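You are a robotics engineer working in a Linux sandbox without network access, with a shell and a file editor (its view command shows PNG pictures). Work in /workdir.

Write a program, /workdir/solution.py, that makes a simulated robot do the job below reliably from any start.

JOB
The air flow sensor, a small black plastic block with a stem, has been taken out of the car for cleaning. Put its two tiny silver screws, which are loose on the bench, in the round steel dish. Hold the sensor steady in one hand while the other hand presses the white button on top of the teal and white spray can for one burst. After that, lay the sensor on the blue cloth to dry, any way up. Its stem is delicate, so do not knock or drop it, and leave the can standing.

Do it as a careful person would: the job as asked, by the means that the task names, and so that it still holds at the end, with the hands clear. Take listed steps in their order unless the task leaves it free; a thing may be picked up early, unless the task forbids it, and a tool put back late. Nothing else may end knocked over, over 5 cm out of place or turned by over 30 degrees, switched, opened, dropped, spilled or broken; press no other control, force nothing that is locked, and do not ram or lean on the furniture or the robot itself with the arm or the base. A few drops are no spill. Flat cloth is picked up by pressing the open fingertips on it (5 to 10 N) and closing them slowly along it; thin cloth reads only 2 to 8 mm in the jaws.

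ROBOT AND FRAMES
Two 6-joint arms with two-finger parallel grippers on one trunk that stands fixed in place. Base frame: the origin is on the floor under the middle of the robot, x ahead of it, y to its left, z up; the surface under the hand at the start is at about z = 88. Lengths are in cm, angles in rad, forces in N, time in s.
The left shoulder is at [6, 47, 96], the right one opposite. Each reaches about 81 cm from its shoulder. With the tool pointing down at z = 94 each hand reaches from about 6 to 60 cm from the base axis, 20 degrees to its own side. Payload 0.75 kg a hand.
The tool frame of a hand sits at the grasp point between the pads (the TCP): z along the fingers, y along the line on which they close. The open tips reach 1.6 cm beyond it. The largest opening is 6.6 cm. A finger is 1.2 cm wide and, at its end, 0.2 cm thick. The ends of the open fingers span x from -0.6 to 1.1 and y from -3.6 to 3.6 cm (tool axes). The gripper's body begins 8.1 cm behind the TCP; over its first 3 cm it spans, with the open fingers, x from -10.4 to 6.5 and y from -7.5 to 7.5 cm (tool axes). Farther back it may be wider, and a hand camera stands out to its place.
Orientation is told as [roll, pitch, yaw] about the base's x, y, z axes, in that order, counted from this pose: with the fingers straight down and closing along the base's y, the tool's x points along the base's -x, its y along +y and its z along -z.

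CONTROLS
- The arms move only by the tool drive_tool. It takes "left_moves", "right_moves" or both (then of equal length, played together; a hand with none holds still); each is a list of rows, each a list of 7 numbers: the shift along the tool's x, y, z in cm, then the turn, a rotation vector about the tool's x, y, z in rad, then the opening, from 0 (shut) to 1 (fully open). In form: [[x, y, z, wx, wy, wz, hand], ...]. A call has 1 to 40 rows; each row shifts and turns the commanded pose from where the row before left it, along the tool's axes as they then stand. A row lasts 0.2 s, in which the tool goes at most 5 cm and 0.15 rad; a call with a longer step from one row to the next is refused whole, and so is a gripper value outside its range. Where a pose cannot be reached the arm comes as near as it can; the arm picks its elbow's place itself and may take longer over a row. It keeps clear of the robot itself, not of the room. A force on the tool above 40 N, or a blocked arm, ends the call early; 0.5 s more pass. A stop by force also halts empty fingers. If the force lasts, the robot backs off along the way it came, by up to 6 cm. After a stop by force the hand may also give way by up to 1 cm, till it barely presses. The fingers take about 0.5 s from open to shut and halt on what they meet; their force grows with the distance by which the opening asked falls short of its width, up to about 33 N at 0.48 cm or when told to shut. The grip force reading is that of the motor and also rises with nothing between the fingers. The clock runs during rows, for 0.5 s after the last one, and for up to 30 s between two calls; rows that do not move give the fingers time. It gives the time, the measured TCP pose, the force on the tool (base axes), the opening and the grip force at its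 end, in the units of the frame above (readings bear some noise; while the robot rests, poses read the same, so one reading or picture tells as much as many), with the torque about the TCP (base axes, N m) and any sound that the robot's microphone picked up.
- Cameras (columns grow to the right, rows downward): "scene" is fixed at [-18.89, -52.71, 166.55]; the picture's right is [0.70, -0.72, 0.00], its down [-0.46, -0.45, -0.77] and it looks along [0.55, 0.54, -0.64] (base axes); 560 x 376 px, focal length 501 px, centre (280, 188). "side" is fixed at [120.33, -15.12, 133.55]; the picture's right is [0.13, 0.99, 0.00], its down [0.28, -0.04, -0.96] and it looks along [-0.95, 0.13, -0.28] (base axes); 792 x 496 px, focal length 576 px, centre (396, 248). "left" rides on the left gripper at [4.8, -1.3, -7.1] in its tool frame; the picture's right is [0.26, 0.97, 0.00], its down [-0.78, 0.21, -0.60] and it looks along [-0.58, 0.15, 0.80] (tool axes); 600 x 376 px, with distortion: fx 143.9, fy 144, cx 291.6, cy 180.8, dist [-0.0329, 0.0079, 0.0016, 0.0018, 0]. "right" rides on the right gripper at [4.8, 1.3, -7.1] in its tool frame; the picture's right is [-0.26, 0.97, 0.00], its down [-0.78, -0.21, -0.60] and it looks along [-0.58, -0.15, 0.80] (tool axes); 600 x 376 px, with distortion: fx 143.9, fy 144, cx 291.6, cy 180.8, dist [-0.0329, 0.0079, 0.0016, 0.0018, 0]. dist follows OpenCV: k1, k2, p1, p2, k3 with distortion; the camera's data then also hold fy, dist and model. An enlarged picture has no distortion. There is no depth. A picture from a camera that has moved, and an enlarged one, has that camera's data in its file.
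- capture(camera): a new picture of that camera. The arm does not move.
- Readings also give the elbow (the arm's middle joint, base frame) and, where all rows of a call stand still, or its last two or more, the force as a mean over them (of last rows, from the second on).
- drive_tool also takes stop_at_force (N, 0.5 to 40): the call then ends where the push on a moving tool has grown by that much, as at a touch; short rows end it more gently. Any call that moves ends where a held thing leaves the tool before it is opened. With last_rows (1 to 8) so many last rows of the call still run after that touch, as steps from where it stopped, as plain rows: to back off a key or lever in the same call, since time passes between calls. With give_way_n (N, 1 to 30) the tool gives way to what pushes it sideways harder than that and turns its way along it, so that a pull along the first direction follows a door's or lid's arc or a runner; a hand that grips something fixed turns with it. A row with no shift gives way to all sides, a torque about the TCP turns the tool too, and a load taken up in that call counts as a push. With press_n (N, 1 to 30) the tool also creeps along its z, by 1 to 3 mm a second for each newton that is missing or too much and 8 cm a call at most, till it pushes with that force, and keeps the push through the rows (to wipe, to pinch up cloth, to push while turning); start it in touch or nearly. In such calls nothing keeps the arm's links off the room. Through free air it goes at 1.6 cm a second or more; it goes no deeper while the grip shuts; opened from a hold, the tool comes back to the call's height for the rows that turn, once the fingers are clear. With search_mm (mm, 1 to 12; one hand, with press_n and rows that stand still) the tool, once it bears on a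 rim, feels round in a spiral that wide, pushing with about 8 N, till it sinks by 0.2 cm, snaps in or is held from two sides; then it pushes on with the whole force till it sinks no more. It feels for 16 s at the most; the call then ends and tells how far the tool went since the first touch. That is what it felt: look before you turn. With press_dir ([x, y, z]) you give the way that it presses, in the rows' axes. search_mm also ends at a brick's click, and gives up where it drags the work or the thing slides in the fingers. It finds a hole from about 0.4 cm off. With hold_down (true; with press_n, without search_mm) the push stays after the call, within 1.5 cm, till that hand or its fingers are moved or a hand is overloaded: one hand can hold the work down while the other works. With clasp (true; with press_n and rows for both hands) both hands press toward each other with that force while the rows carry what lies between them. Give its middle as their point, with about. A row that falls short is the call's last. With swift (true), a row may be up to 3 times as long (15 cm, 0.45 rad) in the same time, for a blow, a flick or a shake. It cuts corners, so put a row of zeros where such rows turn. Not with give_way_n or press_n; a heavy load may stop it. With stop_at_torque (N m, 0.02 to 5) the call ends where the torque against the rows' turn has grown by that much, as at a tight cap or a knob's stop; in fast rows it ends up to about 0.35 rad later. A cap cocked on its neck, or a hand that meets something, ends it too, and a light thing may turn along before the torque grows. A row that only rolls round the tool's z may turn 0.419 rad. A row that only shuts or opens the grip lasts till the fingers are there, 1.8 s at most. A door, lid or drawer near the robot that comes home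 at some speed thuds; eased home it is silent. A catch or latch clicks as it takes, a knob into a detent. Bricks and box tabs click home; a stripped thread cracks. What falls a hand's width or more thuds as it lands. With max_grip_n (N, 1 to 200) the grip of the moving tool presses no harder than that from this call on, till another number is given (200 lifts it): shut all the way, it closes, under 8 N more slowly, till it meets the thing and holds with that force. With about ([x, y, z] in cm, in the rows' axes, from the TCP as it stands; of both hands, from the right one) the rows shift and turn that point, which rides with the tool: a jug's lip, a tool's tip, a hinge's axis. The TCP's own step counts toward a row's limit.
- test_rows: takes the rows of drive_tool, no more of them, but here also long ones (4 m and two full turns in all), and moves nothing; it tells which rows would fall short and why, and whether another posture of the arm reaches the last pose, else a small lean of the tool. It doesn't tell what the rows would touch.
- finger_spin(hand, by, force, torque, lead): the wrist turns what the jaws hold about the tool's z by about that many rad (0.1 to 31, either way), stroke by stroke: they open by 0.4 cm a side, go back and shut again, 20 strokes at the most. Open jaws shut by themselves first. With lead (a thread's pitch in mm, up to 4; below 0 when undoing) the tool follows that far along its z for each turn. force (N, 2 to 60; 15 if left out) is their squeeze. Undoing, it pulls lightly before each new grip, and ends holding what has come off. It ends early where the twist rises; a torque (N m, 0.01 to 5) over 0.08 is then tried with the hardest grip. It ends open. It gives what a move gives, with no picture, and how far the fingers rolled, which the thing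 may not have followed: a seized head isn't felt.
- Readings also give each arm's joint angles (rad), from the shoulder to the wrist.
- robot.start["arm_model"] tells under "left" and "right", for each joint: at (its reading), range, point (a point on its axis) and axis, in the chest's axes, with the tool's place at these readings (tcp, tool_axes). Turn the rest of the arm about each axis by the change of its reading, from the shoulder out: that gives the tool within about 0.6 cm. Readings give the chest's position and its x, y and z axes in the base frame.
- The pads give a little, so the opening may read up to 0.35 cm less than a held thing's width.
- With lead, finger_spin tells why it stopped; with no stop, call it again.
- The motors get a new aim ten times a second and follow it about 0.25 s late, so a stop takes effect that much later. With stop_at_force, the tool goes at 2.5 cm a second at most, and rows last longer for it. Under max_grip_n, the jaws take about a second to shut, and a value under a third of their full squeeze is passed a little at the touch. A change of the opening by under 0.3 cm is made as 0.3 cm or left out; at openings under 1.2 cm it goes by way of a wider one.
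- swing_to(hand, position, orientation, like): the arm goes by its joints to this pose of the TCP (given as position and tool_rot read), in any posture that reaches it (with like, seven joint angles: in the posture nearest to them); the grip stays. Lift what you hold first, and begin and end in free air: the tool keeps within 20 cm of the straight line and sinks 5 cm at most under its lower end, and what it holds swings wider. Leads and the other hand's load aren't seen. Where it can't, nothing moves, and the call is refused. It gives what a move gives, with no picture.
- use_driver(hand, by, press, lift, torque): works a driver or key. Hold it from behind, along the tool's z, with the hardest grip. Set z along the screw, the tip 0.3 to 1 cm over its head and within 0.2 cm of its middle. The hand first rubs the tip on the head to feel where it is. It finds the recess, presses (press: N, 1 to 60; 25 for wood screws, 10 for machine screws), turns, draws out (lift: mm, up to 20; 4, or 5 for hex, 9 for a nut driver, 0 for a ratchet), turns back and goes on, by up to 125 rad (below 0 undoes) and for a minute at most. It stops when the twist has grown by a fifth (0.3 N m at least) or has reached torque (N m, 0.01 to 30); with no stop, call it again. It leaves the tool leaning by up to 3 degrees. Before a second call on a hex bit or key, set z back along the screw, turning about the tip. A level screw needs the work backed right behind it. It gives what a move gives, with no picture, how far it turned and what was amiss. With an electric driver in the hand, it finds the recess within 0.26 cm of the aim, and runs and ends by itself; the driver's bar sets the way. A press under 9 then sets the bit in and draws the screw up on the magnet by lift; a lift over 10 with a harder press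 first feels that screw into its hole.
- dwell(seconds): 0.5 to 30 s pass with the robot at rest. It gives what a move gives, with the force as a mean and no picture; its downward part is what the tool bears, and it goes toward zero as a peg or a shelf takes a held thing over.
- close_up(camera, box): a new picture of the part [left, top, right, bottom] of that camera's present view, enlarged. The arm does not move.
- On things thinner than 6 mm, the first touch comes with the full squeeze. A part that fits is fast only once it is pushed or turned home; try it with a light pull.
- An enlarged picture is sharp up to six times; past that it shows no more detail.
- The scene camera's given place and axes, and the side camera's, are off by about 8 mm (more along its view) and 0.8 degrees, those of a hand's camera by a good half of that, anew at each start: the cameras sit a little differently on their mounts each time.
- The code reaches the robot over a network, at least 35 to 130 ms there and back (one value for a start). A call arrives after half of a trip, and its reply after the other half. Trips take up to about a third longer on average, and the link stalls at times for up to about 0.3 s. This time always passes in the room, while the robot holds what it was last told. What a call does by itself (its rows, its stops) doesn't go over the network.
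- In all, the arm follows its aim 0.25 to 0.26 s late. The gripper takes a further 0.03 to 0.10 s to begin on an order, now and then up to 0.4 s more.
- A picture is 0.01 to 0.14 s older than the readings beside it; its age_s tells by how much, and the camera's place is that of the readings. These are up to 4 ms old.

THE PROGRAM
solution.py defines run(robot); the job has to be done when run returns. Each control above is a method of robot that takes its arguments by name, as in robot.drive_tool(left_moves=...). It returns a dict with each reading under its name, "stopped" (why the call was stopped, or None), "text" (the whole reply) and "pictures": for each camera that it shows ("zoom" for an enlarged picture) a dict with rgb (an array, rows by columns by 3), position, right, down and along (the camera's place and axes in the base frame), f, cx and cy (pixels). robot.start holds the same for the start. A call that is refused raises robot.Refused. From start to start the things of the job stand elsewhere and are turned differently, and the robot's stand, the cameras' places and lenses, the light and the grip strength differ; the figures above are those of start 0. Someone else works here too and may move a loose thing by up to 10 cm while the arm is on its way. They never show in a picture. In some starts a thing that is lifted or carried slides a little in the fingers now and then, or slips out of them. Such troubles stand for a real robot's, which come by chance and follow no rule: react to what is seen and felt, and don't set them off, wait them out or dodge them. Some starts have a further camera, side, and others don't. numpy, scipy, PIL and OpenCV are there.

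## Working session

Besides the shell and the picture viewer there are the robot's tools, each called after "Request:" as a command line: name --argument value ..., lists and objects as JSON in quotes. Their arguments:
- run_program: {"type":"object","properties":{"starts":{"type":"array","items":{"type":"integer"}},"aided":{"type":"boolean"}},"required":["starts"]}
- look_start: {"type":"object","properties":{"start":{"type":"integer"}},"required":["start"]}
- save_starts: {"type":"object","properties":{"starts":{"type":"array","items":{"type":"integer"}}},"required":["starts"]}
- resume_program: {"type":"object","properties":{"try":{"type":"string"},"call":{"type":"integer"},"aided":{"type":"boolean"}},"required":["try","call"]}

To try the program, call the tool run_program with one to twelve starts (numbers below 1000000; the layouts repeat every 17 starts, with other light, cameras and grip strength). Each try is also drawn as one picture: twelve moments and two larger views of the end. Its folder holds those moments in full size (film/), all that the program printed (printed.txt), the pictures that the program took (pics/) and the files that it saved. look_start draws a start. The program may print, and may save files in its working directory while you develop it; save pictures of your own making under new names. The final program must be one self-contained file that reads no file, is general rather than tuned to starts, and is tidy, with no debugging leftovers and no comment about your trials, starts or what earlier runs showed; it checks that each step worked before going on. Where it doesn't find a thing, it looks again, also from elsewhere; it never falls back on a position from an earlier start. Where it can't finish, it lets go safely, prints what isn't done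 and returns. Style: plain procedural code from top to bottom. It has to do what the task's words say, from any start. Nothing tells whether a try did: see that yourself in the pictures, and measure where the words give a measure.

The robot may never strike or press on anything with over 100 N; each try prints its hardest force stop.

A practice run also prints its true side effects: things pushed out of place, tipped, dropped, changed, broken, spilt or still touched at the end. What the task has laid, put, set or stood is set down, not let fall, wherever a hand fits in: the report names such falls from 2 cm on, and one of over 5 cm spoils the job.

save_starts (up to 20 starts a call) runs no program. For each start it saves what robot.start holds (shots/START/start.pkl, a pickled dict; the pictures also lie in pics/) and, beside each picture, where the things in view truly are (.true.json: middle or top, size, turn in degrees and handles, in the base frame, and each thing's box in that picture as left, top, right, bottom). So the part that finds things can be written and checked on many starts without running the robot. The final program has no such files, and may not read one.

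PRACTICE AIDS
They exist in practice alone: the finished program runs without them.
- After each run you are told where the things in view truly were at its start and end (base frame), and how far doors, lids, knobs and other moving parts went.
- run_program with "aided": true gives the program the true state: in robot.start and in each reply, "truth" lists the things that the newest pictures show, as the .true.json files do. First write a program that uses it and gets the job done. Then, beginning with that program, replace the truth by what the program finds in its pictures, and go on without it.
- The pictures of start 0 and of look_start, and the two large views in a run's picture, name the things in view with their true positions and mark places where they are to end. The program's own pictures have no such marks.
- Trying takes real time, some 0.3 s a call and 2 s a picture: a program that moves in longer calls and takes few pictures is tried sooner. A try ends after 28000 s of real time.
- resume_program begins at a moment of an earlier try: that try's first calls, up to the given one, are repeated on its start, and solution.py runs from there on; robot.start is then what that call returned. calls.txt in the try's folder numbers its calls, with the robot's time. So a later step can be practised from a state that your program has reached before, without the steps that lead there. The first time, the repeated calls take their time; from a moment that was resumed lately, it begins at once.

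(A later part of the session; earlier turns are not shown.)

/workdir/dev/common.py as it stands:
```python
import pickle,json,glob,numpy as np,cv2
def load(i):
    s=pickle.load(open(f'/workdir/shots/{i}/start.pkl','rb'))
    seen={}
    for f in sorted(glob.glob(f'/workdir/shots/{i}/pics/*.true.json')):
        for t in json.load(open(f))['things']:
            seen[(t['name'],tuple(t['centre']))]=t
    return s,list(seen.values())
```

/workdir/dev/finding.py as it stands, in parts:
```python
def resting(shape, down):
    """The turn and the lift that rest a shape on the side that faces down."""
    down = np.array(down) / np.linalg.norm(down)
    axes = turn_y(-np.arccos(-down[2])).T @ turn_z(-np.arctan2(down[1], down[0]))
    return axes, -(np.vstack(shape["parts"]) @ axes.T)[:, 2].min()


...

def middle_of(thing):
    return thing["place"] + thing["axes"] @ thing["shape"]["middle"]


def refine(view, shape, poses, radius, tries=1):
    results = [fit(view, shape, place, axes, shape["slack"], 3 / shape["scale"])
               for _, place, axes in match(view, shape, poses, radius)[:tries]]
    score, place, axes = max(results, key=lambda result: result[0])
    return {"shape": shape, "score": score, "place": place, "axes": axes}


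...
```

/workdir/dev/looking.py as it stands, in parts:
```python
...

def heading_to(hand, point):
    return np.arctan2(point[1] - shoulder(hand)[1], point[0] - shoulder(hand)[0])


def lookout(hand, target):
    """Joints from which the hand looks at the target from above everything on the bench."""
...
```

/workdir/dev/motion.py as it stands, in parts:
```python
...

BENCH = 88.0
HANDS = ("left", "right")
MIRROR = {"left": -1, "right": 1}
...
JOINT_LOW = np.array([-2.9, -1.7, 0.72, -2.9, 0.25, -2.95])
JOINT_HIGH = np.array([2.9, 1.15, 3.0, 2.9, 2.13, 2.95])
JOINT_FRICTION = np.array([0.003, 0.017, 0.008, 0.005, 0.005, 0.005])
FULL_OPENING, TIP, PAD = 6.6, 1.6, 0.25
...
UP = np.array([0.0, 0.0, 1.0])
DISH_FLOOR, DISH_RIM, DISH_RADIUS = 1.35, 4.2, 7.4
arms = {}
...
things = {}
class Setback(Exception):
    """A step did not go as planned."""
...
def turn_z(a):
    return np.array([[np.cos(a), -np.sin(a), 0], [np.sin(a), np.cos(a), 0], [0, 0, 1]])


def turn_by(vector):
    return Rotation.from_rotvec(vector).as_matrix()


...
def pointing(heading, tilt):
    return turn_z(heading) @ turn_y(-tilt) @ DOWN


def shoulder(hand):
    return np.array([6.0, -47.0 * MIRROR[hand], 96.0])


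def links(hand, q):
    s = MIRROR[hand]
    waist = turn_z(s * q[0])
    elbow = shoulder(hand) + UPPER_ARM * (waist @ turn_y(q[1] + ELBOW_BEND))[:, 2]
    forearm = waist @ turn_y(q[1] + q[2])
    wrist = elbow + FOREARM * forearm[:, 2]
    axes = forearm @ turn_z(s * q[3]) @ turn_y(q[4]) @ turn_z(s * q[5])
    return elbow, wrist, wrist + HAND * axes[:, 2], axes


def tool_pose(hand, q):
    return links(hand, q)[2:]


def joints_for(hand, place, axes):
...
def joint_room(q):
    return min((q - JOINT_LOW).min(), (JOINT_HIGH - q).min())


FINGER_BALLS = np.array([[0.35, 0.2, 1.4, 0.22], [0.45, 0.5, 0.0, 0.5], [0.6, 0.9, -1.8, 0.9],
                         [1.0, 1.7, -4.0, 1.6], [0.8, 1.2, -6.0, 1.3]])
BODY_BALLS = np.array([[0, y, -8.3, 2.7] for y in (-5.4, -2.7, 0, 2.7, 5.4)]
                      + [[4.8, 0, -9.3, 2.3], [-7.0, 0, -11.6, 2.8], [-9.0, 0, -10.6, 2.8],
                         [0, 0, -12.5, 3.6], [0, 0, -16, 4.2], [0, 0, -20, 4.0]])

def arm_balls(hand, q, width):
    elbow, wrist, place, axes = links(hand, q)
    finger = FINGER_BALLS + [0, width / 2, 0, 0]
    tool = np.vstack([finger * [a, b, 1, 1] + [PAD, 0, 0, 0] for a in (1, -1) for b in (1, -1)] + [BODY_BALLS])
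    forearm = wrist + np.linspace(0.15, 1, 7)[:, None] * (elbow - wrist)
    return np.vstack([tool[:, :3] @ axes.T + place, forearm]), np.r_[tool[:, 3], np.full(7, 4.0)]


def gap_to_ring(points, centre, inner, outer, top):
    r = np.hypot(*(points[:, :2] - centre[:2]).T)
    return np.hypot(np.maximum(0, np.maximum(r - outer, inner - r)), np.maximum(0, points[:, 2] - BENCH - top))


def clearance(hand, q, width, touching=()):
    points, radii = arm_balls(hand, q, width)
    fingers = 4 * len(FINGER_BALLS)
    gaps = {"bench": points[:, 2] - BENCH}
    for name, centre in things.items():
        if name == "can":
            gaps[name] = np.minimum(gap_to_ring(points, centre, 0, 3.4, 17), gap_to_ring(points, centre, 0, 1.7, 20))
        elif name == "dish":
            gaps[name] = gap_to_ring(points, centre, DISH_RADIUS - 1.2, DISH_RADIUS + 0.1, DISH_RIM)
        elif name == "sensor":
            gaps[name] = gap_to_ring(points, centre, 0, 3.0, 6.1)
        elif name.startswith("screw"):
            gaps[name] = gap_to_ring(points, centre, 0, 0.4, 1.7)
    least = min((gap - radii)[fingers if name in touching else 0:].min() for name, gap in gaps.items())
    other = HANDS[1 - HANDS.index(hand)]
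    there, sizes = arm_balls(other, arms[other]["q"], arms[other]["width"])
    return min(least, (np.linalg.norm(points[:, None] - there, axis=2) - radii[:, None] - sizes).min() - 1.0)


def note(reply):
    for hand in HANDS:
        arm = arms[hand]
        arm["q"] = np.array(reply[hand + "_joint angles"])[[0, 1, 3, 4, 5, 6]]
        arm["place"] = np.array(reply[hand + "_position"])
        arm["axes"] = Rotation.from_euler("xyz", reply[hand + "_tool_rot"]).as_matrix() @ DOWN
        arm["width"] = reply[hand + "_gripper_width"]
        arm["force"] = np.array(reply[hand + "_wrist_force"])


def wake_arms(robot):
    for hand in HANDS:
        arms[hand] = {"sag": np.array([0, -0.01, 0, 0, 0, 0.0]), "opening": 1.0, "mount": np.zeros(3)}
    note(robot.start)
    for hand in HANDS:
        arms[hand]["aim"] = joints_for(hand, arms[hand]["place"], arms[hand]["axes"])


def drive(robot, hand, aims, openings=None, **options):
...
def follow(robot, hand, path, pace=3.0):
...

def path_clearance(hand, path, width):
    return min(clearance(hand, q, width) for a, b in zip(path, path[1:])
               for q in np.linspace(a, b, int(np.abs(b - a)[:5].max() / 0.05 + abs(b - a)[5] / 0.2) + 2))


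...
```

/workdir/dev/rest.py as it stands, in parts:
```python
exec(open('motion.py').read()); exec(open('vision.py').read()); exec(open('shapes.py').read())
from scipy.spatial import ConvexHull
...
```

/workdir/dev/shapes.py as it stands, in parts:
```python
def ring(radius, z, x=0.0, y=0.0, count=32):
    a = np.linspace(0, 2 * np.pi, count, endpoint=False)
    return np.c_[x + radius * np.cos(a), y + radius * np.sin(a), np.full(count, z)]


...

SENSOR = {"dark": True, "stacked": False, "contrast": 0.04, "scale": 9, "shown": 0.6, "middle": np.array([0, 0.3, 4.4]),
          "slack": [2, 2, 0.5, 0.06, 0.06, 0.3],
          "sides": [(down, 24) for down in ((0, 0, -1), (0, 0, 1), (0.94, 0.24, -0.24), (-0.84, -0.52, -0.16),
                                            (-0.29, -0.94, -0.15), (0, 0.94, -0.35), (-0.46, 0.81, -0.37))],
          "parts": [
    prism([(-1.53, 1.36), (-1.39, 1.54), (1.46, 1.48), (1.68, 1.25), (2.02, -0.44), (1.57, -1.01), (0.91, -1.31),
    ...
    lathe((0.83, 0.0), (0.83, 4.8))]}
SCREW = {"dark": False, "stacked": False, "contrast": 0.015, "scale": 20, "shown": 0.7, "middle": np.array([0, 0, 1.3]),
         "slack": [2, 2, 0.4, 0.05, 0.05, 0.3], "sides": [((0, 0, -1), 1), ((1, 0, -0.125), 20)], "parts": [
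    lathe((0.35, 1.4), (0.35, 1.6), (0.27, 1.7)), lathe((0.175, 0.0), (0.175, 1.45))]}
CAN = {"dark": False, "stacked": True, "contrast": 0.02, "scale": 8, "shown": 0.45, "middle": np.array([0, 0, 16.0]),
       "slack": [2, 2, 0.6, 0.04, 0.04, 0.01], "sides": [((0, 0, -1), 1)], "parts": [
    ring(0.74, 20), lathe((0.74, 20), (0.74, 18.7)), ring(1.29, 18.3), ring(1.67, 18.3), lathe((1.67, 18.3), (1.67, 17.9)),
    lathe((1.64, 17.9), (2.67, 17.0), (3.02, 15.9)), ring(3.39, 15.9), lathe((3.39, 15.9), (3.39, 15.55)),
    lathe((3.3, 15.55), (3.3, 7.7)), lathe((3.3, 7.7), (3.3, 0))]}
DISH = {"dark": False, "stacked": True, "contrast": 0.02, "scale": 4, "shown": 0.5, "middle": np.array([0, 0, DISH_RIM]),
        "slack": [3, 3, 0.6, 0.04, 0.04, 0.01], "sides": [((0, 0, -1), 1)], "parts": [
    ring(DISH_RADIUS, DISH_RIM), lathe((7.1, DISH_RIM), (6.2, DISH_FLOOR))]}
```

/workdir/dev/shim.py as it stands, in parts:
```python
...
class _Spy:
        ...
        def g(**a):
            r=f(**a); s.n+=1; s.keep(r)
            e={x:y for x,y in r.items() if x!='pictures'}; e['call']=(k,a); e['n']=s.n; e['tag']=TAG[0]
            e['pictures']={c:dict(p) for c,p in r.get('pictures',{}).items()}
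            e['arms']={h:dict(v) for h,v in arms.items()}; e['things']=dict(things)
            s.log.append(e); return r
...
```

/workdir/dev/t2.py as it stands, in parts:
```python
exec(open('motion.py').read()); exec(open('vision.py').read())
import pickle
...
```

View /workdir/dev/m.png

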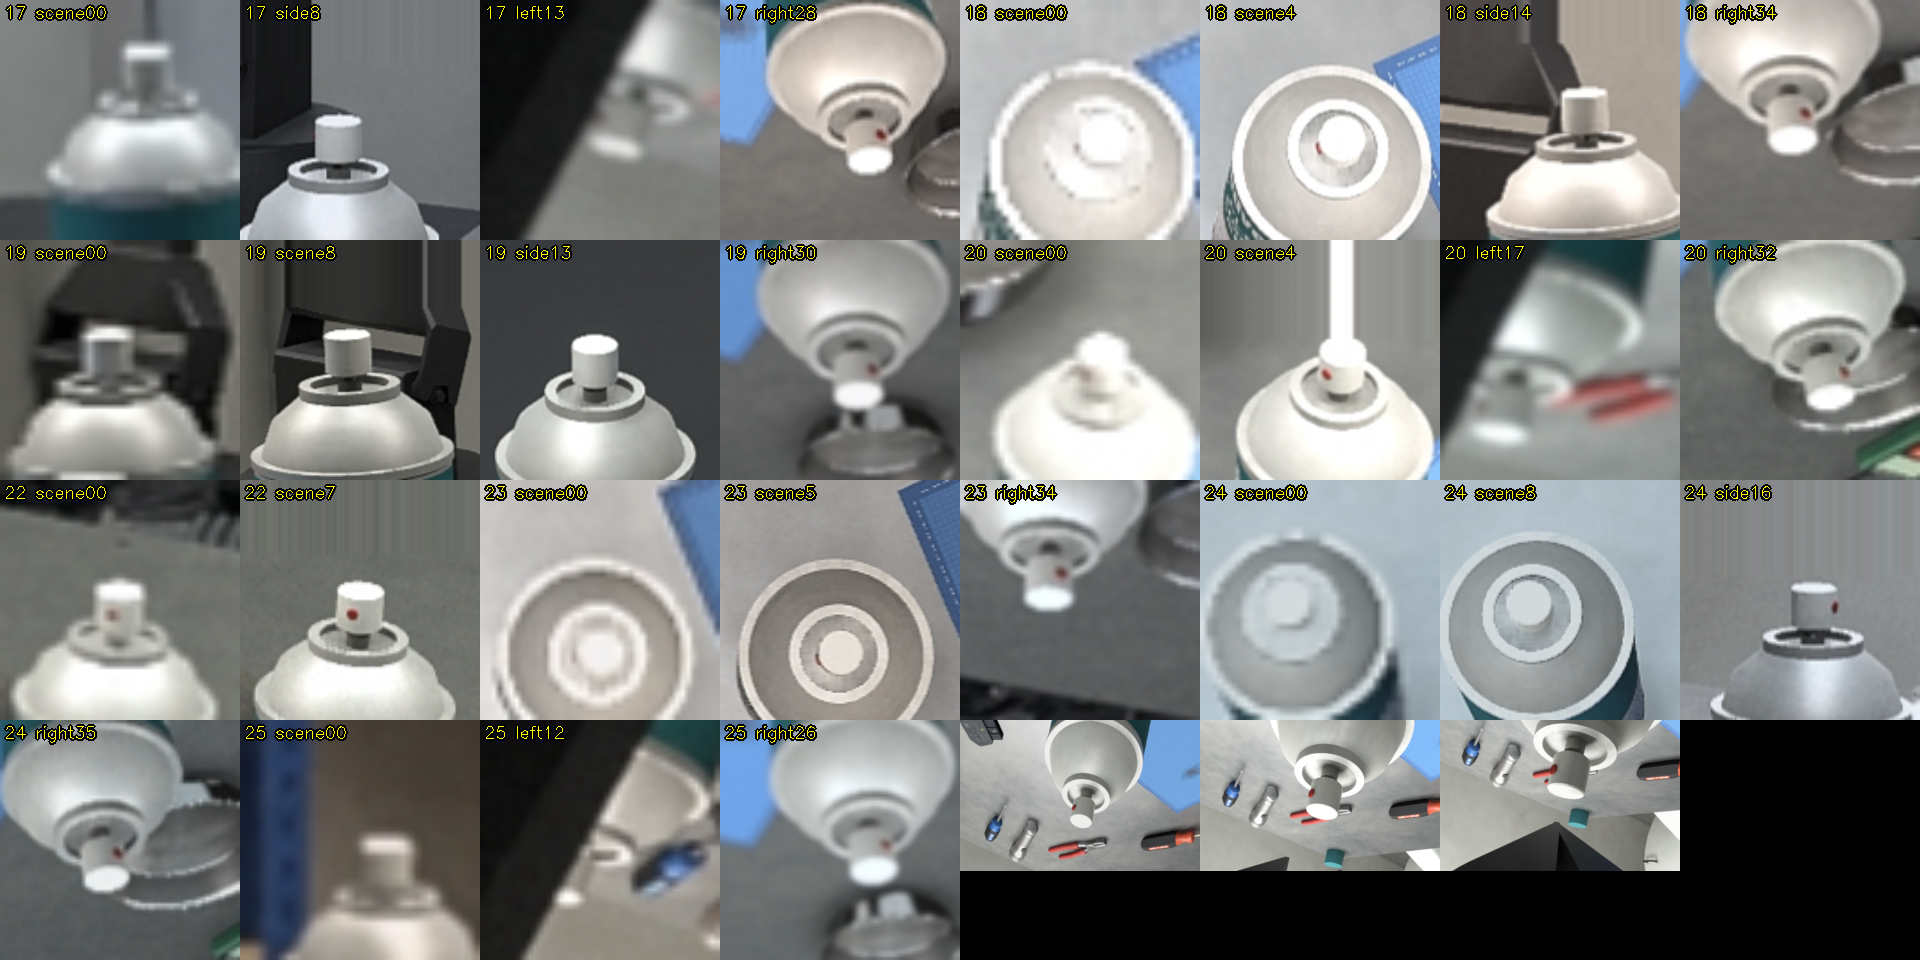

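```bash
cd /workdir/dev && mkdir -p old && cp motion.py shapes.py vision.py looking.py finding.py old/ && python3 - <<'E'
import re
# ---------------- motion
s=open('motion.py').read()
a=s.index('def arm_balls'); b=s.index('def note')
s=s[:a]+'''def arm_balls(hand, q, width):
    """Balls that fill the arm: centres, radii, and which of them belong to the fingers and their load."""
    elbow, wrist, place, axes = links(hand, q)
    finger = FINGER_BALLS + [0, width / 2, 0, 0]
    balls = [finger * [a, b, 1, 1] + [PAD, 0, 0, 0] for a in (1, -1) for b in (1, -1)]
    held = arms[hand]["held"]
    if held:
        balls.append(np.c_[held["shape"]["balls"][:, :3] @ held["axes"].T + held["place"], held["shape"]["balls"][:, 3]])
    tool = np.vstack(balls + [BODY_BALLS])
    forearm = wrist + np.linspace(0.15, 1, 7)[:, None] * (elbow - wrist)
    radii = np.r_[tool[:, 3], np.full(7, 4.0)]
    return np.vstack([tool[:, :3] @ axes.T + place, forearm]), radii, np.arange(len(radii)) < len(tool) - len(BODY_BALLS)


def clearance(hand, q, width, touching=None):
    """The least gap to the known things and the other arm. Unless the hand is to touch something, it also stays over low clutter."""
    points, radii, fingers = arm_balls(hand, q, width)
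    heights = points[:, 2] - BENCH
    gaps = [np.where(fingers, np.inf, heights) if touching else heights - CLUTTER]
    for name, thing in things.items():
        if name != touching and "shape" in thing:
            r = np.hypot(*(points - middle_of(thing))[:, :2].T)
            gaps += [np.hypot(np.maximum(0, np.maximum(r - outer, inner - r)), np.maximum(0, heights - top))
                     for inner, outer, top in thing["shape"]["bulk"]]
    other = other_hand(hand)
    there, sizes, _ = arm_balls(other, arms[other]["q"], arms[other]["width"])
    gaps.append((np.linalg.norm(points[:, None] - there, axis=2) - sizes).min(1) - 1.0)
    return (np.min(gaps, 0) - radii).min()


def roominess(hand, place, axes, back, width, touching=None, least=0.6):
    """How well a pose suits the arm, together with the way to it from place + back."""
    path = [joints_for(hand, place + share * back, axes) for share in (0, 0.5, 1)]
    room = min(joint_room(q) for q in path)
    gap = min(clearance(hand, q, width, touching) for q in path) if room > 0 else 0
    if gap < least:
        return -np.inf
    return 3 * np.log(min(gap, least + 3.5)) + 5 * min(room, 0.35) - 0.4 * abs(path[0][3]) - 0.3 * abs(path[0][5])


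def best_of(options, what):
    """The rest of the option whose first entry is highest."""
    best = max(options, key=lambda option: option[0], default=[-np.inf])
    if best[0] == -np.inf:
        raise Setback(f"no room to {what}")
    return best[1:]


'''+s[b:]
a=s.index('def gap_to_ring') if 'def gap_to_ring' in s else None
s=s.replace('''def shoulder(hand):''','''def other_hand(hand):
    return HANDS[1 - HANDS.index(hand)]


def middle_of(thing):
    return thing["place"] + thing["axes"] @ thing["shape"]["middle"]


def shoulder(hand):''')
s=s.replace("BENCH = 88.0\n","BENCH, CLUTTER = 88.0, 2.0\n")
s=s.replace('''"opening": 1.0, "mount": np.zeros(3)}''','''"opening": 1.0, "mount": np.zeros(3), "held": None}''')
s=s.replace('''        arms[hand]["aim"] = joints_for(hand, arms[hand]["place"], arms[hand]["axes"])''','''        arms[hand]["aim"] = arms[hand]["home"] = joints_for(hand, arms[hand]["place"], arms[hand]["axes"])''')
s=s.replace('''        arm["force"] = np.array(reply[hand + "_wrist_force"])\n''','')
a=s.index('def path_clearance')
s=s[:a]+'''def sink(robot, hand, depth, step):
    """Lowers the tool step by step. After each, tells how far it lags behind and whether a click was heard."""
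    arm = arms[hand]
    place, axes = tool_pose(hand, arm["q"])
    lead = arm["sag"] + JOINT_FRICTION * np.sign(joints_for(hand, place - UP, axes) - arm["q"])
    for asked in np.arange(step, depth, step):
        reply = drive(robot, hand, [joints_for(hand, place - asked * UP, axes) + lead] * 2)
        yield arm["place"][2] - place[2] + asked, "click" in reply["text"]


def shift(robot, hand, by, pace=1.5):
    place, axes = tool_pose(hand, arms[hand]["q"])
    goal = joints_for(hand, place + by, axes)
    follow(robot, hand, [np.clip(goal, JOINT_LOW - 0.05, JOINT_HIGH + 0.02)], pace)


def path_clearance(hand, path, width):
    return min(clearance(hand, q, width) for a, b in zip(path, path[1:])
               for q in np.linspace(a, b, int(np.abs(b - a)[:5].max() / 0.04 + abs(b - a)[5] / 0.2) + 2))


def travel(robot, hand, goal):
    """Goes to the joint angles through free air, over and round what is in the way."""
    arm = arms[hand]
    start, width = arm["q"], arm["width"]
    wanted = min(3.5, clearance(hand, start, width) - 0.3, clearance(hand, goal, width) - 0.3)
    paths = [[start, goal]]
    for lift, back in [(lift, back) for lift in (0, 4, 9, 15, 22, 30) for back in (0, 8, 16)][1:]:
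        raised = []
        for q in (start, goal):
            place, axes = tool_pose(hand, q)
            place = place + turn_z(heading_to(hand, place)) @ [-back, 0, lift]
            raised.append(np.clip(joints_for(hand, place, axes), JOINT_LOW, JOINT_HIGH))
        paths += [[start, raised[1], goal], [start, raised[0], goal], [start, *raised, goal]]
    for path in paths:
        if path_clearance(hand, path, width) >= wanted:
            return follow(robot, hand, path[1:], 2.0 if arm["held"] else 3.0)
    raise Setback(f"no clear way for the {hand} arm")


def park(robot, hand):
    arm = arms[hand]
    if np.abs(arm["q"] - arm["home"]).max() > 0.15:
        travel(robot, hand, arm["home"])
'''
s=s.replace('''def links(hand, q):''','''def heading_to(hand, point):
    return np.arctan2(point[1] - shoulder(hand)[1], point[0] - shoulder(hand)[0])


def links(hand, q):''')
open('motion.py','w').write(s)
# ---------------- shapes
s=open('shapes.py').read()
s=s.replace('''SENSOR = {"dark": True,''','''SENSOR = {"sure": 0.55, "size": 5.0, "bulk": [(0, 4.0, 6.1)],
          "balls": np.array([[0, 0.3, 5.3, 2.8], [0, 0, 2.6, 1.1], [0, 0, 0.8, 1.2]]),
          "dark": True,''')
s=s.replace('''SCREW = {"dark": False,''','''SCREW = {"sure": 0.55, "size": 1.5, "bulk": [(0, 0.5, 1.7)], "balls": np.array([[0, 0, 0.85, 0.9]]),
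         "dark": False,''')
s=s.replace('''[((0, 0, -1), 1), ((1, 0, -0.125), 20)]''','''[((0, 0, -1), 1), ((0, 0, 1), 1), ((1, 0, -0.125), 20)]''')
s=s.replace('''CAN = {"dark": False,''','''CAN = {"sure": 0.5, "size": 7.0, "bulk": [(0, 3.4, 17), (0, 1.7, 20)],
       "dark": False,''')
s=s.replace('''DISH = {"dark": False,''','''DISH = {"sure": 0.55, "size": 8.0, "bulk": [(DISH_RADIUS - 1.2, DISH_RADIUS + 0.1, DISH_RIM)],
        "dark": False,''')
open('shapes.py','w').write(s)
E
grep -n "gap_to_ring" motion.py; cat > planning.py <<'E'


def slants(hand, point, tilts):
    """Tool axes that lean toward the point, each with its angle off the line from the shoulder and its tilt."""
    for off in np.arange(-10, 11) * np.pi / 12:
        for tilt in tilts:
            yield pointing(heading_to(hand, point) + off, tilt), abs(off), tilt


def plan_lookout(hands, point, heights):
    """A hand and the joints from which it looks at the point from well clear of everything."""
    options = []
    for hand, height in [(hand, height) for hand in hands for height in heights]:
        for axes, off, tilt in slants(hand, point, (0.1, 0.3, 0.45, 0.6, 0.75, 0.9)):
            if off < 1.1:
                place = point - height / np.cos(tilt) * axes[:, 2]
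                rating = roominess(hand, place, axes, 0 * UP, FULL_OPENING, least=3.0) - 2 * abs(tilt - 0.45) - off - 0.4 * height
                options.append((rating - 5 * bool(arms[hand]["held"]), hand, joints_for(hand, place, axes)))
    return best_of(options, "look")


def screw_grip(screw, axes):
    """The place of the TCP that puts the pads on the screw's upper end, or on its head if it lies."""
    upright = screw["axes"][2, 2]
    end = screw["place"] + screw["axes"] @ [0, 0, 0.3 if upright < -0.7 else 1.5]
    return end - axes @ ([PAD, 0, 1.0] if abs(upright) > 0.7 else [0.4, 0, 1.35])


def plan_screw_pick(hands):
    screw, options = things["screw"], []
    for hand in hands:
        for axes, off, tilt in slants(hand, screw["place"], (0, 0.2, 0.35, 0.5, 0.65, 0.8, 0.95)):
            lengthwise = abs(axes[:, 1] @ screw["axes"][:, 2])
            rating = roominess(hand, screw_grip(screw, axes), axes, -7 * axes[:, 2], SCREW_OPENING, "screw")
            options.append((rating - 2 * abs(tilt - 0.35) - 6 * lengthwise ** 2 - 0.1 * off, hand, axes))
    return best_of(options, "take the screw")


def plan_release(hand, taken):
    """A spot on the dish's floor, away from those taken, and the tool's pose that sets the held screw on it."""
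    options, held = [], arms[hand]["held"]
    ends = np.array([[0.8, 0, TIP], [-0.3, 0, TIP]])
    if held:
        ends = np.vstack([ends, np.vstack(SCREW["parts"]) @ held["axes"].T + held["place"]])
    for offset in np.vstack([ring(3.0, 0, count=8), [0, 0, 0]]):
        spot = things["dish"]["place"] * [1, 1, 0] + offset + (BENCH + DISH_FLOOR) * UP
        crowding = sum(np.linalg.norm(offset - other) < 2.8 for other in taken)
        for axes, off, tilt in slants(hand, spot, (0.2, 0.35, 0.5, 0.65, 0.8, 0.95)):
            if off < 0.6:
                lowest = ends @ axes.T
                place = spot - lowest[lowest[:, 2].argmin()] + 0.3 * UP
                rating = roominess(hand, place, axes, 7 * UP, 2.0, "bench")
                options.append((rating - abs(tilt - 0.35) - 3 * crowding, offset, place, axes))
    return best_of(options, "reach into the dish")


def sensor_grips():
    """Tool poses, in the sensor's frame, that pinch its block and leave the stem and the ears free."""
    skin = [np.linspace(part, np.roll(part, step, 0), 8).reshape(-1, 3) for part in SENSOR["parts"] for step in (1, len(part) // 2)]
    skin, grips = np.vstack(skin), []
    for centre, across, width, worth in SENSOR_PINCHES:
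        y = np.array(across) / np.linalg.norm(across)
        first = np.cross(y, [0.1, 0.2, 1] if abs(y[2]) < 0.9 else [1, 0, 0])
        for angle in np.arange(36) * np.pi / 18:
            z = turn_by(angle * y) @ first / np.linalg.norm(first)
            axes = np.c_[np.cross(y, z), y, z]
            place = centre - axes @ [PAD, 0, 0.9]
            local = (skin - place) @ axes
            swept = local[(np.abs(local[:, 0] - PAD) < 0.7 + 0.08 * (TIP - local[:, 2])) & (local[:, 2] < TIP + 0.15)]
            if np.abs(swept[:, 1]).max() < width / 2 + 0.2 and local[:, 2].min() > -3.2:
                grips += [(worth, place, axes @ turn_z(turn), width) for turn in (0, np.pi)]
    return grips


def plan_lay(hand, held, cloth):
    """The tool's pose that rests the held sensor on one of its sides near the middle of the cloth."""
    options, points = [], np.vstack(SENSOR["parts"])
    tips = np.vstack(fingers(held["width"] + 1.2)["parts"])
    for down, _ in SENSOR["sides"][1:]:
        side, lift = resting(SENSOR, down)
        tool = side @ held["axes"].T
        free = ((tips - held["place"]) @ tool.T)[:, 2].min() + lift
        if tool[2, 2] > -0.4 or free < 0.15:
            continue
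        for yaw in np.arange(18) * np.pi / 9:
            axes, lying = turn_z(yaw) @ tool, points @ (turn_z(yaw) @ side).T
            for near in (0, 2.5):
                spot = cloth["place"] - turn_z(heading_to(hand, cloth["place"])) @ [near, 0, 0]
                origin = spot - (lying.min(0) + lying.max(0)) / 2 * [1, 1, 0] + (lift + 0.2) * UP
                place = origin - axes @ held["place"]
                rating = roominess(hand, place, axes, 8 * UP, held["width"] + 1.2, "sensor", 1.2)
                options.append((rating + min(free, 1) - 0.2 * near, spot, place, axes))
    return best_of(options, "lay the sensor down")


def plan_sensor_pick(hands):
    """The hand and the grip, in the sensor's frame, with which it can be both taken and laid down."""
    sensor, options = things["sensor"], []
    for worth, inner_place, inner_axes, width in sensor_grips():
        place, axes = sensor["place"] + sensor["axes"] @ inner_place, sensor["axes"] @ inner_axes
        opening, tilt = min(width + 2.6, FULL_OPENING), np.arccos(-axes[2, 2])
        free = (np.vstack(fingers(opening)["parts"]) @ axes.T + place)[:, 2].min() - middle_floor(sensor)
        if tilt < 1.15 and free > 0.15:
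            held = {"shape": SENSOR, "place": -inner_place @ inner_axes, "axes": inner_axes.T, "width": width}
            options += [(roominess(hand, place, axes, -8 * axes[:, 2], opening, "sensor", 1.0)
                         + worth + 2 * min(free, 1) - 3 * abs(tilt - 0.6), hand, held) for hand in hands]
    for rating, hand, held in sorted(options, key=lambda option: -option[0]):
        if rating > -np.inf and works(plan_lay, hand, held, things["cloth"]):
            return hand, held
    raise Setback("no room to take the sensor")


def middle_floor(thing):
    return (np.vstack(thing["shape"]["parts"]) @ thing["axes"].T + thing["place"])[:, 2].min()


def works(step, *arguments):
    try:
        step(*arguments)
    except Setback:
        return False
    return True


def button_pose(axes):
    """The place of the TCP that puts the lowest corner of the shut fingers on the middle of the button."""
    can = things["can"]
    return can["place"] + can["axes"] @ [0, 0, BUTTON_TOP] - axes @ [0.75, 0, TIP]


def plan_press(hand):
    options = []
    for axes, off, tilt in slants(hand, things["can"]["place"], np.arange(0.5, 1.35, 0.07)):
        if off < 0.3:
            place = button_pose(axes)
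            rating = roominess(hand, place, axes, 3 * UP - 8 * axes[:, 2], FULL_OPENING, "can")
            options.append((rating + 3 * min(joints_for(hand, place, axes)[2], 1.3) - 2 * tilt - off, axes))
    return best_of(options, "press the button")[0]


def plan_presenting(hand, nozzle):
    """The joints that hold the sensor's stem in the way of the spray, with the hand out of it."""
    held, options = arms[hand]["held"], []
    stem = held["place"] + held["axes"] @ [0, 0, 1.8]
    for distance in (11, 13):
        spot = things["can"]["place"] + NOZZLE_HEIGHT * UP + distance * nozzle
        for axes, off, tilt in slants(hand, spot, (0.3, 0.5, 0.7, 0.9, 1.1, 1.3)):
            place = spot - axes @ stem
            lengthwise, shielding = abs((axes @ held["axes"])[:, 2] @ nozzle), max(0, axes[:, 2] @ nozzle)
            rating = roominess(hand, place, axes, 0 * UP, held["width"], least=2.0) - 0.2 * distance
            options.append((rating - 2 * lengthwise - 3 * shielding - abs(tilt - 0.7), joints_for(hand, place, axes)))
    return best_of(options, "hold the sensor before the can")[0]
E
cat >> shapes.py <<'E'
SCREW_OPENING, BUTTON_TOP, NOZZLE_HEIGHT = 3.0, 20.0, 19.3
SENSOR_PINCHES = [([-0.3, 0.68, 5.55], [0, 1, 0], 4.0, 3.0), ([0.3, 0.68, 5.6], [0, 1, 0], 4.0, 2.5),
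                  ([0.22, 0.3, 5.75], [1, 0.17, 0], 3.25, 1.0), ([0.35, -0.4, 5.7], [1, 0.17, 0], 3.25, 1.0),
                  ([0.25, 2.15, 5.42], [0, 0, 1], 0.73, 0.0)]
E
python3 - <<'E'
s=open('/workdir/dev/finding.py').read()
a=s.index('def middle_of'); b=s.index('def refine'); s=s[:a]+s[b:]
open('/workdir/dev/finding.py','w').write(s)
s=open('/workdir/dev/looking.py').read()
a=s.index('def heading_to'); s=s[:a].rstrip()+'\n'
open('/workdir/dev/looking.py','w').write(s)
E
cat > t17.py <<'E'
for f in 'motion shapes vision looking finding planning dv'.split(): exec(open(f+'.py').read())
from common import load
G=sensor_grips(); print(len(G),[(w,sum(g[0]==w and g[3]==wd for g in G)) for _,_,wd,w in SENSOR_PINCHES])
def setup(i):
    s,T=load(i)
    class R: start=s
    wake_arms(R); things.clear(); g=lambda n:[t for t in T if t['name']==n]
    B=lambda t:np.r_[t['centre'][:2],BENCH]
    things['can']=dict(shape=CAN,place=B(g('sensor cleaner can')[0]),axes=np.eye(3))
    things['dish']=dict(shape=DISH,place=B(g('steel parts dish')[0]),axes=np.eye(3))
    things['cloth']=dict(place=B(g('shop cloth')[0]))
    t=g('air flow sensor')[0]; things['sensor']=dict(shape=SENSOR,place=B(t),axes=turn_z(np.radians(t['yaw'])))
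    return [B(t) for t in g('cross-head screw')]+{4:[np.array([25.1,-1.3,88])],16:[np.array([22.6,-4,88])]}.get(i,[])
def desc(h,p,a,w,t=None):
    q=joints_for(h,p,a); return f"{h} tilt {np.degrees(np.arccos(-a[2,2])):.0f} gap {clearance(h,q,w,t):.1f} q {q}"
if __name__=='__main__':
  for i in range(17):
    S=setup(i); print('== layout',i); t0=time.time()
    hands=[h for h in HANDS if works(plan_release,h,[])]
    for k in range(2):
        things['screw']=dict(shape=SCREW,place=S[k],axes=np.eye(3)); things['screw2']=dict(shape=SCREW,place=S[1-k],axes=np.eye(3))
        try:
            h,a=plan_screw_pick(hands); print(' screw',desc(h,screw_grip(things['screw'],a),a,3,'screw'))
            h,q=plan_lookout([h],S[k],(12,18,26)); print('    look',desc(h,*tool_pose(h,q),6.6),tool_pose(h,q)[0])
        except Setback as e: print(' !!',e)
    del things['screw'],things['screw2']
    for h in hands: o,p,a=plan_release(h,[]); print(' release',o,desc(h,p,a,2,'bench'))
    try:
        h,held=plan_sensor_pick(HANDS); s=things['sensor']; a=s['axes']@held['axes'].T; p=s['place']-a@held['place']; print(' sensor',held['width'],desc(h,p,a,6.6,'sensor'))
        del things['sensor']; arms[h]['held']=held
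        _,p,a=plan_lay(h,held,things['cloth']); print(' lay',desc(h,p,a,5,'sensor'),'down',(a@held['axes'])[2]*-1)
        o=other_hand(h); a=plan_press(o); print(' press',desc(o,button_pose(a),a,0,'can')); arms[o]['q']=joints_for(o,button_pose(a),a)
        q=plan_presenting(h,np.array([-1,0,0.])); print(' present',desc(h,*tool_pose(h,q),4))
    except Setback as e: print(' !!',e)
    print(' t',round(time.time()-t0,1))
E
python3 t17.py
```

```text
80 [(3.0, 26), (2.5, 0), (1.0, 54), (1.0, 54), (0.0, 0)]
== layout 0
 screw left tilt 20 gap 4.5 q [ 1.17  0.57  1.3   0.12  0.94 -0.35]
    look left tilt 26 gap 8.3 q [ 1.21  0.23  1.54 -0.    0.92  0.  ] [ 24.04  -0.38 100.  ]
 screw left tilt 20 gap 4.5 q [ 0.97  0.54  1.36  0.    0.9  -0.  ]
    look left tilt 26 gap 8.3 q [ 0.97  0.21  1.57  0.    0.91 -0.  ] [ 34.41   5.77 100.  ]
 release [0. 0. 0.] left tilt 20 gap 2.1 q [ 0.64  0.6   1.21  0.    0.98 -0.  ]
 sensor 3.25 right tilt 30 gap 9.6 q [ 0.4  -0.33  2.41  0.46  0.67 -0.89]
 lay right tilt 41 gap 3.8 q [0.31 0.63 1.28 0.77 1.18 2.01] down [-0.46  0.81 -0.37]
 press left tilt 57 gap 20.3 q [ 1.09  0.51  1.01 -0.    0.62 -0.  ]
 present right tilt 63 gap 2.2 q [ 0.79 -0.54  2.27  0.97  0.61 -1.14]
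 t 1.3
== layout 1
 screw left tilt 20 gap 7.3 q [ 1.11  0.05  2.1  -0.    0.64  0.  ]
    look left tilt 26 gap 8.3 q [ 1.11 -0.32  2.18 -0.    0.84 -0.  ] [ 20.93  16.89 100.  ]
 screw left tilt 20 gap 5.1 q [ 1.03  0.42  1.55  0.    0.82 -0.  ]
    look left tilt 26 gap 8.3 q [1.03 0.09 1.72 0.   0.87 0.  ] [ 30.01   7.16 100.  ]
 release [0. 0. 0.] left tilt 20 gap 2.1 q [0.67 0.63 1.15 0.   1.   0.  ]
 sensor 4.0 right tilt 54 gap 5.5 q [ 1.11  0.13  2.13 -0.78  1.52  2.41]
 lay right tilt 25 gap 6.7 q [0.4  0.6  1.25 0.44 1.14 2.45] down [ 0.94  0.24 -0.24]
 press left tilt 57 gap 20.3 q [ 1.09  0.51  1.01 -0.    0.62 -0.  ]
 !! no room to hold the sensor before the can
 t 1.4
== layout 2
 !! no room to take the screw
 !! no room to take the screw
 sensor 4.0 right tilt 54 gap 5.5 q [-0.01  0.23  1.99  1.27  0.82 -1.92]
 lay right tilt 25 gap 6.7 q [0.4  0.6  1.25 0.44 1.14 2.45] down [ 0.94  0.24 -0.24]
 press left tilt 57 gap 20.3 q [ 1.09  0.51  1.01 -0.    0.62 -0.  ]
 !! no room to hold the sensor before the can
 t 0.5
== layout 3
 screw left tilt 46 gap 1.3 q [ 1.38  0.84  0.98 -0.83  1.19  1.55]
    look left tilt 34 gap 5.5 q [ 1.14  0.23  1.58 -0.    0.72  0.  ] [ 28.    -1.33 100.  ]
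 screw left tilt 20 gap 7.3 q [ 0.99  0.21  1.87 -0.    0.71 -0.  ]
    look left tilt 26 gap 8.3 q [ 0.99 -0.13  1.99  0.    0.83  0.  ] [ 27.54  13.96 100.  ]
 release [0. 0. 0.] left tilt 20 gap 2.1 q [ 0.58  0.56  1.29 -0.    0.95 -0.  ]
 sensor 3.25 right tilt 30 gap 8.3 q [ 0.7  -0.1   2.19 -0.39  0.62  0.73]
 lay right tilt 41 gap 3.8 q [0.46 0.53 1.46 0.76 0.8  2.35] down [-0.46  0.81 -0.37]
 press left tilt 53 gap 21.1 q [ 1.06  0.37  1.2  -0.    0.65  0.  ]
 present right tilt 74 gap 3.0 q [ 1.59 -0.27  2.21 -1.5   0.92  1.84]
 t 1.3
== layout 4
 screw left tilt 20 gap 7.3 q [ 0.8   0.14  1.98  0.    0.67 -0.  ]
    look left tilt 26 gap 8.3 q [ 0.8  -0.21  2.07  0.    0.83 -0.  ] [ 31.84  20.64 100.  ]
 screw left tilt 20 gap 6.3 q [ 1.19  0.41  1.57 -0.    0.81 -0.  ]
    look left tilt 26 gap 8.3 q [1.19 0.08 1.74 0.   0.87 0.  ] [ 22.97   4.09 100.  ]
 release [0. 0. 0.] left tilt 37 gap 0.7 q [ 0.6   0.78  0.98  0.    0.73 -0.  ]
 sensor 3.25 right tilt 30 gap 8.3 q [0.31 0.02 2.04 0.54 1.25 1.13]
 lay right tilt 41 gap 6.2 q [ 0.36  0.47  1.53  0.79  0.85 -0.9 ] down [-0.46  0.81 -0.37]
 press left tilt 57 gap 20.3 q [ 1.09  0.51  1.01 -0.    0.62 -0.  ]
 present right tilt 29 gap 3.5 q [ 0.97 -0.32  1.83  0.19  1.17 -0.41]
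 t 1.3
== layout 5
 !! no room to take the screw
 !! no room to take the screw
 sensor 3.25 right tilt 40 gap 8.3 q [ 0.07 -0.1   2.26  0.86  0.61 -1.37]
 lay right tilt 47 gap 2.0 q [0.17 0.62 1.38 0.93 0.99 0.84] down [-0.29 -0.94 -0.15]
 press left tilt 73 gap 17.1 q [ 1.07  0.7   0.87  0.    0.3  -0.  ]
 present right tilt 74 gap 2.4 q [ 0.34 -0.46  2.34  1.44  1.04 -1.78]
 t 0.5
== layout 6
 screw left tilt 46 gap 3.1 q [ 1.28  0.75  1.15 -0.84  0.93  1.4 ]
    look left tilt 26 gap 7.3 q [ 1.08  0.45  1.21  0.    1.04 -0.  ] [ 32.77  -3.19 100.  ]
 screw left tilt 20 gap 6.0 q [1.06 0.45 1.51 0.   0.84 0.  ]
    look left tilt 26 gap 8.3 q [ 1.06  0.12  1.69  0.    0.88 -0.  ] [ 29.25   5.75 100.  ]
 release [ 2.12 -2.12  0.  ] left tilt 37 gap 1.4 q [0.67 0.68 1.17 0.   0.64 0.  ]
 sensor 4.0 right tilt 54 gap 5.5 q [ 0.62  0.15  2.11 -1.22  0.96  2.03]
 lay right tilt 25 gap 5.8 q [0.36 0.68 1.1  0.44 1.21 2.44] down [ 0.94  0.24 -0.24]
 press left tilt 61 gap 19.5 q [ 1.03  0.59  0.93  0.    0.56 -0.  ]
 !! no room to hold the sensor before the can
 t 1.2
== layout 7
 screw left tilt 29 gap 2.8 q [ 1.18  0.63  1.23 -0.47  1.01  1.12]
    look left tilt 26 gap 8.3 q [ 1.05  0.27  1.48  0.    0.94 -0.  ] [ 31.91   2.02 100.  ]
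 screw left tilt 20 gap 4.4 q [ 1.1   0.42  1.55 -0.    0.82 -0.  ]
    look left tilt 26 gap 8.3 q [ 1.1   0.09  1.73 -0.    0.87  0.  ] [ 27.07   5.66 100.  ]
 release [ 2.12 -2.12  0.  ] left tilt 29 gap 2.0 q [ 0.71  0.71  1.05 -0.    0.88  0.  ]
 sensor 4.0 right tilt 54 gap 5.5 q [-0.21 -0.37  2.68  1.33  0.83 -2.06]
 lay right tilt 25 gap 6.7 q [0.4  0.6  1.25 0.44 1.14 2.45] down [ 0.94  0.24 -0.24]
 press left tilt 57 gap 20.3 q [ 1.09  0.51  1.01 -0.    0.62 -0.  ]
 !! no room to hold the sensor before the can
 t 1.3
== layout 8
 !! no room to take the screw
 !! no room to take the screw
 sensor 3.25 right tilt 40 gap 8.3 q [ 0.46  0.48  1.42 -0.73  1.3   1.78]
 lay right tilt 47 gap 2.0 q [0.27 0.69 1.26 0.88 1.2  0.73] down [-0.29 -0.94 -0.15]
 press left tilt 57 gap 20.3 q [ 1.09  0.51  1.01 -0.    0.62 -0.  ]
 present right tilt 63 gap 2.2 q [ 0.83 -0.54  2.25  0.92  0.59 -1.08]
 t 0.5
== layout 9
 screw left tilt 20 gap 6.7 q [ 1.06  0.51  1.39 -0.    0.88 -0.  ]
    look left tilt 26 gap 8.3 q [1.06 0.19 1.6  0.   0.91 0.  ] [ 30.25   3.95 100.  ]
 screw left tilt 37 gap 3.4 q [ 1.12  0.66  1.25 -0.33  0.64  0.53]
    look left tilt 26 gap 8.3 q [ 1.05  0.47  1.17 -0.    1.05  0.  ] [ 34.53  -2.97 100.  ]
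 release [ 2.12 -2.12  0.  ] left tilt 37 gap 1.4 q [0.73 0.75 1.04 0.   0.7  0.  ]
 sensor 3.25 right tilt 30 gap 8.3 q [ 0.25  0.26  1.71 -0.32  1.59 -0.62]
 lay right tilt 41 gap 5.6 q [ 0.25  0.42  1.63  0.84  0.88 -1.04] down [-0.46  0.81 -0.37]
 press left tilt 65 gap 18.7 q [ 1.13  0.65  0.87 -0.    0.49  0.  ]
 present right tilt 40 gap 3.3 q [ 0.61 -0.5   2.09  0.6   1.16 -1.07]
 t 1.2
== layout 10
 screw left tilt 20 gap 7.3 q [ 0.26 -0.14  2.32  0.    0.61 -0.  ]
    look left tilt 26 gap 8.3 q [ 0.26 -0.54  2.34 -0.    0.89 -0.  ] [ 32.6  39.9 100. ]
 screw left tilt 20 gap 4.4 q [ 0.38  0.15  1.96  0.29  0.76 -0.81]
    look left tilt 34 gap 6.9 q [ 0.47 -0.39  2.29 -0.    0.65 -0.  ] [ 35.99  31.64 100.  ]
 release [0. 0. 0.] left tilt 11 gap 2.6 q [ 0.11  0.47  1.41  0.    1.06 -0.  ]
 sensor 4.0 left tilt 54 gap 5.5 q [ 1.33  0.45  1.62 -1.18  0.52  1.5 ]
 lay left tilt 25 gap 4.1 q [0.47 0.54 1.35 0.38 0.96 1.58] down [ 0.94  0.24 -0.24]
 press right tilt 65 gap 11.0 q [1.12 0.6  0.95 0.   0.46 0.  ]
 present left tilt 74 gap 2.0 q [ 1.37 -0.69  2.48 -1.4   0.59  1.55]
 t 1.4
== layout 11
 screw left tilt 20 gap 2.0 q [ 0.99  0.74  1.   -0.11  1.07  0.33]
    look left tilt 26 gap 8.3 q [0.95 0.38 1.32 0.   1.   0.  ] [ 37.94   2.12 100.  ]
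 screw left tilt 29 gap 1.7 q [ 0.99  0.74  1.04 -0.19  0.89  0.39]
    look left tilt 26 gap 8.3 q [ 0.94  0.47  1.16 -0.    1.05  0.  ] [ 39.89   0.39 100.  ]
 release [0. 0. 0.] left tilt 37 gap 0.7 q [ 0.57  0.8   0.94  0.    0.75 -0.  ]
 sensor 3.25 right tilt 40 gap 8.3 q [ 0.03  0.29  1.73  0.66  0.6  -1.03]
 lay right tilt 47 gap 2.0 q [0.17 0.65 1.33 0.87 1.25 0.64] down [-0.29 -0.94 -0.15]
 press left tilt 65 gap 18.7 q [ 1.13  0.65  0.87 -0.    0.49  0.  ]
 present right tilt 63 gap 2.4 q [ 0.68 -0.69  2.34  0.9   0.69 -1.07]
 t 0.9
== layout 12
 screw left tilt 20 gap 4.1 q [ 0.99  0.05  2.09  0.    0.64 -0.  ]
    look left tilt 26 gap 8.3 q [ 0.99 -0.31  2.17  0.    0.84  0.  ] [ 24.53  18.65 100.  ]
 screw left tilt 20 gap 4.8 q [ 0.79  0.01  2.15 -0.    0.63  0.  ]
    look left tilt 26 gap 8.3 q [ 0.79 -0.37  2.21 -0.    0.85  0.  ] [ 28.73  23.93 100.  ]
 release [0. 0. 0.] left tilt 20 gap 2.1 q [ 0.61  0.57  1.27 -0.    0.95  0.  ]
 sensor 3.25 right tilt 40 gap 8.3 q [ 0.08  0.1   2.01  0.82  1.05 -1.81]
 lay right tilt 47 gap 2.0 q [0.27 0.69 1.26 0.88 1.2  0.73] down [-0.29 -0.94 -0.15]
 press left tilt 57 gap 20.3 q [ 1.09  0.51  1.01 -0.    0.62 -0.  ]
 present right tilt 63 gap 2.2 q [ 0.83 -0.54  2.25  0.92  0.59 -1.08]
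 t 1.4
== layout 13
 !! no room to take the screw
 !! no room to take the screw
 sensor 4.0 right tilt 54 gap 5.5 q [-0.21  0.54  1.46  0.79  1.69 -2.23]
 lay right tilt 25 gap 5.7 q [0.27 0.62 1.21 0.45 1.21 2.33] down [ 0.94  0.24 -0.24]
 press left tilt 73 gap 17.1 q [ 1.07  0.7   0.87  0.    0.3  -0.  ]
 !! no room to hold the sensor before the can
 t 0.5
== layout 14
 screw left tilt 46 gap 2.7 q [ 1.26  0.57  1.48 -0.9   0.62  1.31]
    look left tilt 26 gap 7.0 q [ 1.1   0.35  1.36 -0.    0.98  0.  ] [ 30.67  -1.34 100.  ]
 screw left tilt 29 gap 4.5 q [ 0.88  0.74  1.04 -0.    0.87 -0.  ]
    look left tilt 26 gap 8.1 q [ 0.88  0.49  1.14  0.    1.07 -0.  ] [ 43.1    2.36 100.  ]
 release [0. 0. 0.] left tilt 37 gap 0.7 q [ 0.64  0.81  0.94  0.    0.75 -0.  ]
 sensor 4.0 right tilt 54 gap 5.5 q [ 0.73 -0.45  2.73 -1.53  0.52  1.95]
 lay right tilt 25 gap 6.7 q [0.4  0.6  1.25 0.44 1.14 2.45] down [ 0.94  0.24 -0.24]
 press left tilt 57 gap 20.3 q [ 1.09  0.51  1.01 -0.    0.62 -0.  ]
 !! no room to hold the sensor before the can
 t 0.9
== layout 15
 screw left tilt 20 gap 4.8 q [ 0.68  0.18  1.93  0.    0.69 -0.  ]
    look left tilt 26 gap 8.3 q [ 0.68 -0.17  2.03  0.    0.83  0.  ] [ 35.78  23.13 100.  ]
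 screw left tilt 20 gap 3.9 q [ 0.9   0.52  1.38  0.    0.89 -0.  ]
    look left tilt 26 gap 8.3 q [ 0.9   0.19  1.59  0.    0.91 -0.  ] [ 36.8    8.14 100.  ]
 release [0. 0. 0.] left tilt 20 gap 2.1 q [ 0.52  0.55  1.31  0.    0.94 -0.  ]
 sensor 4.0 right tilt 54 gap 5.5 q [ 0.48  0.19  2.04 -1.2   0.97  2.01]
 lay right tilt 25 gap 6.1 q [0.48 0.59 1.27 0.43 1.1  2.52] down [ 0.94  0.24 -0.24]
 press left tilt 53 gap 21.1 q [ 1.06  0.37  1.2  -0.    0.65  0.  ]
 !! no room to hold the sensor before the can
 t 1.3
== layout 16
 screw left tilt 37 gap 3.5 q [ 0.79  0.49  1.53  0.63  0.67 -1.07]
    look left tilt 26 gap 8.0 q [ 0.93  0.24  1.53 -0.    0.93  0.  ] [ 36.53   6.14 100.  ]
 screw left tilt 20 gap 6.8 q [ 1.26  0.46  1.48 -0.    0.85  0.  ]
    look left tilt 26 gap 8.3 q [1.26 0.14 1.67 0.   0.89 0.  ] [ 20.81   1.51 100.  ]
 release [0. 0. 0.] left tilt 20 gap 2.1 q [ 0.57  0.54  1.32  0.    0.93 -0.  ]
 sensor 3.25 right tilt 40 gap 8.3 q [ 0.18  0.08  2.04  0.76  1.2  -1.98]
 lay right tilt 47 gap 2.0 q [0.4  0.56 1.49 0.96 0.79 0.95] down [-0.29 -0.94 -0.15]
 press left tilt 53 gap 21.1 q [ 1.06  0.37  1.2  -0.    0.65  0.  ]
 present right tilt 74 gap 2.9 q [ 1.59 -0.26  2.18 -1.49  0.93  1.81]
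 t 1.3
```

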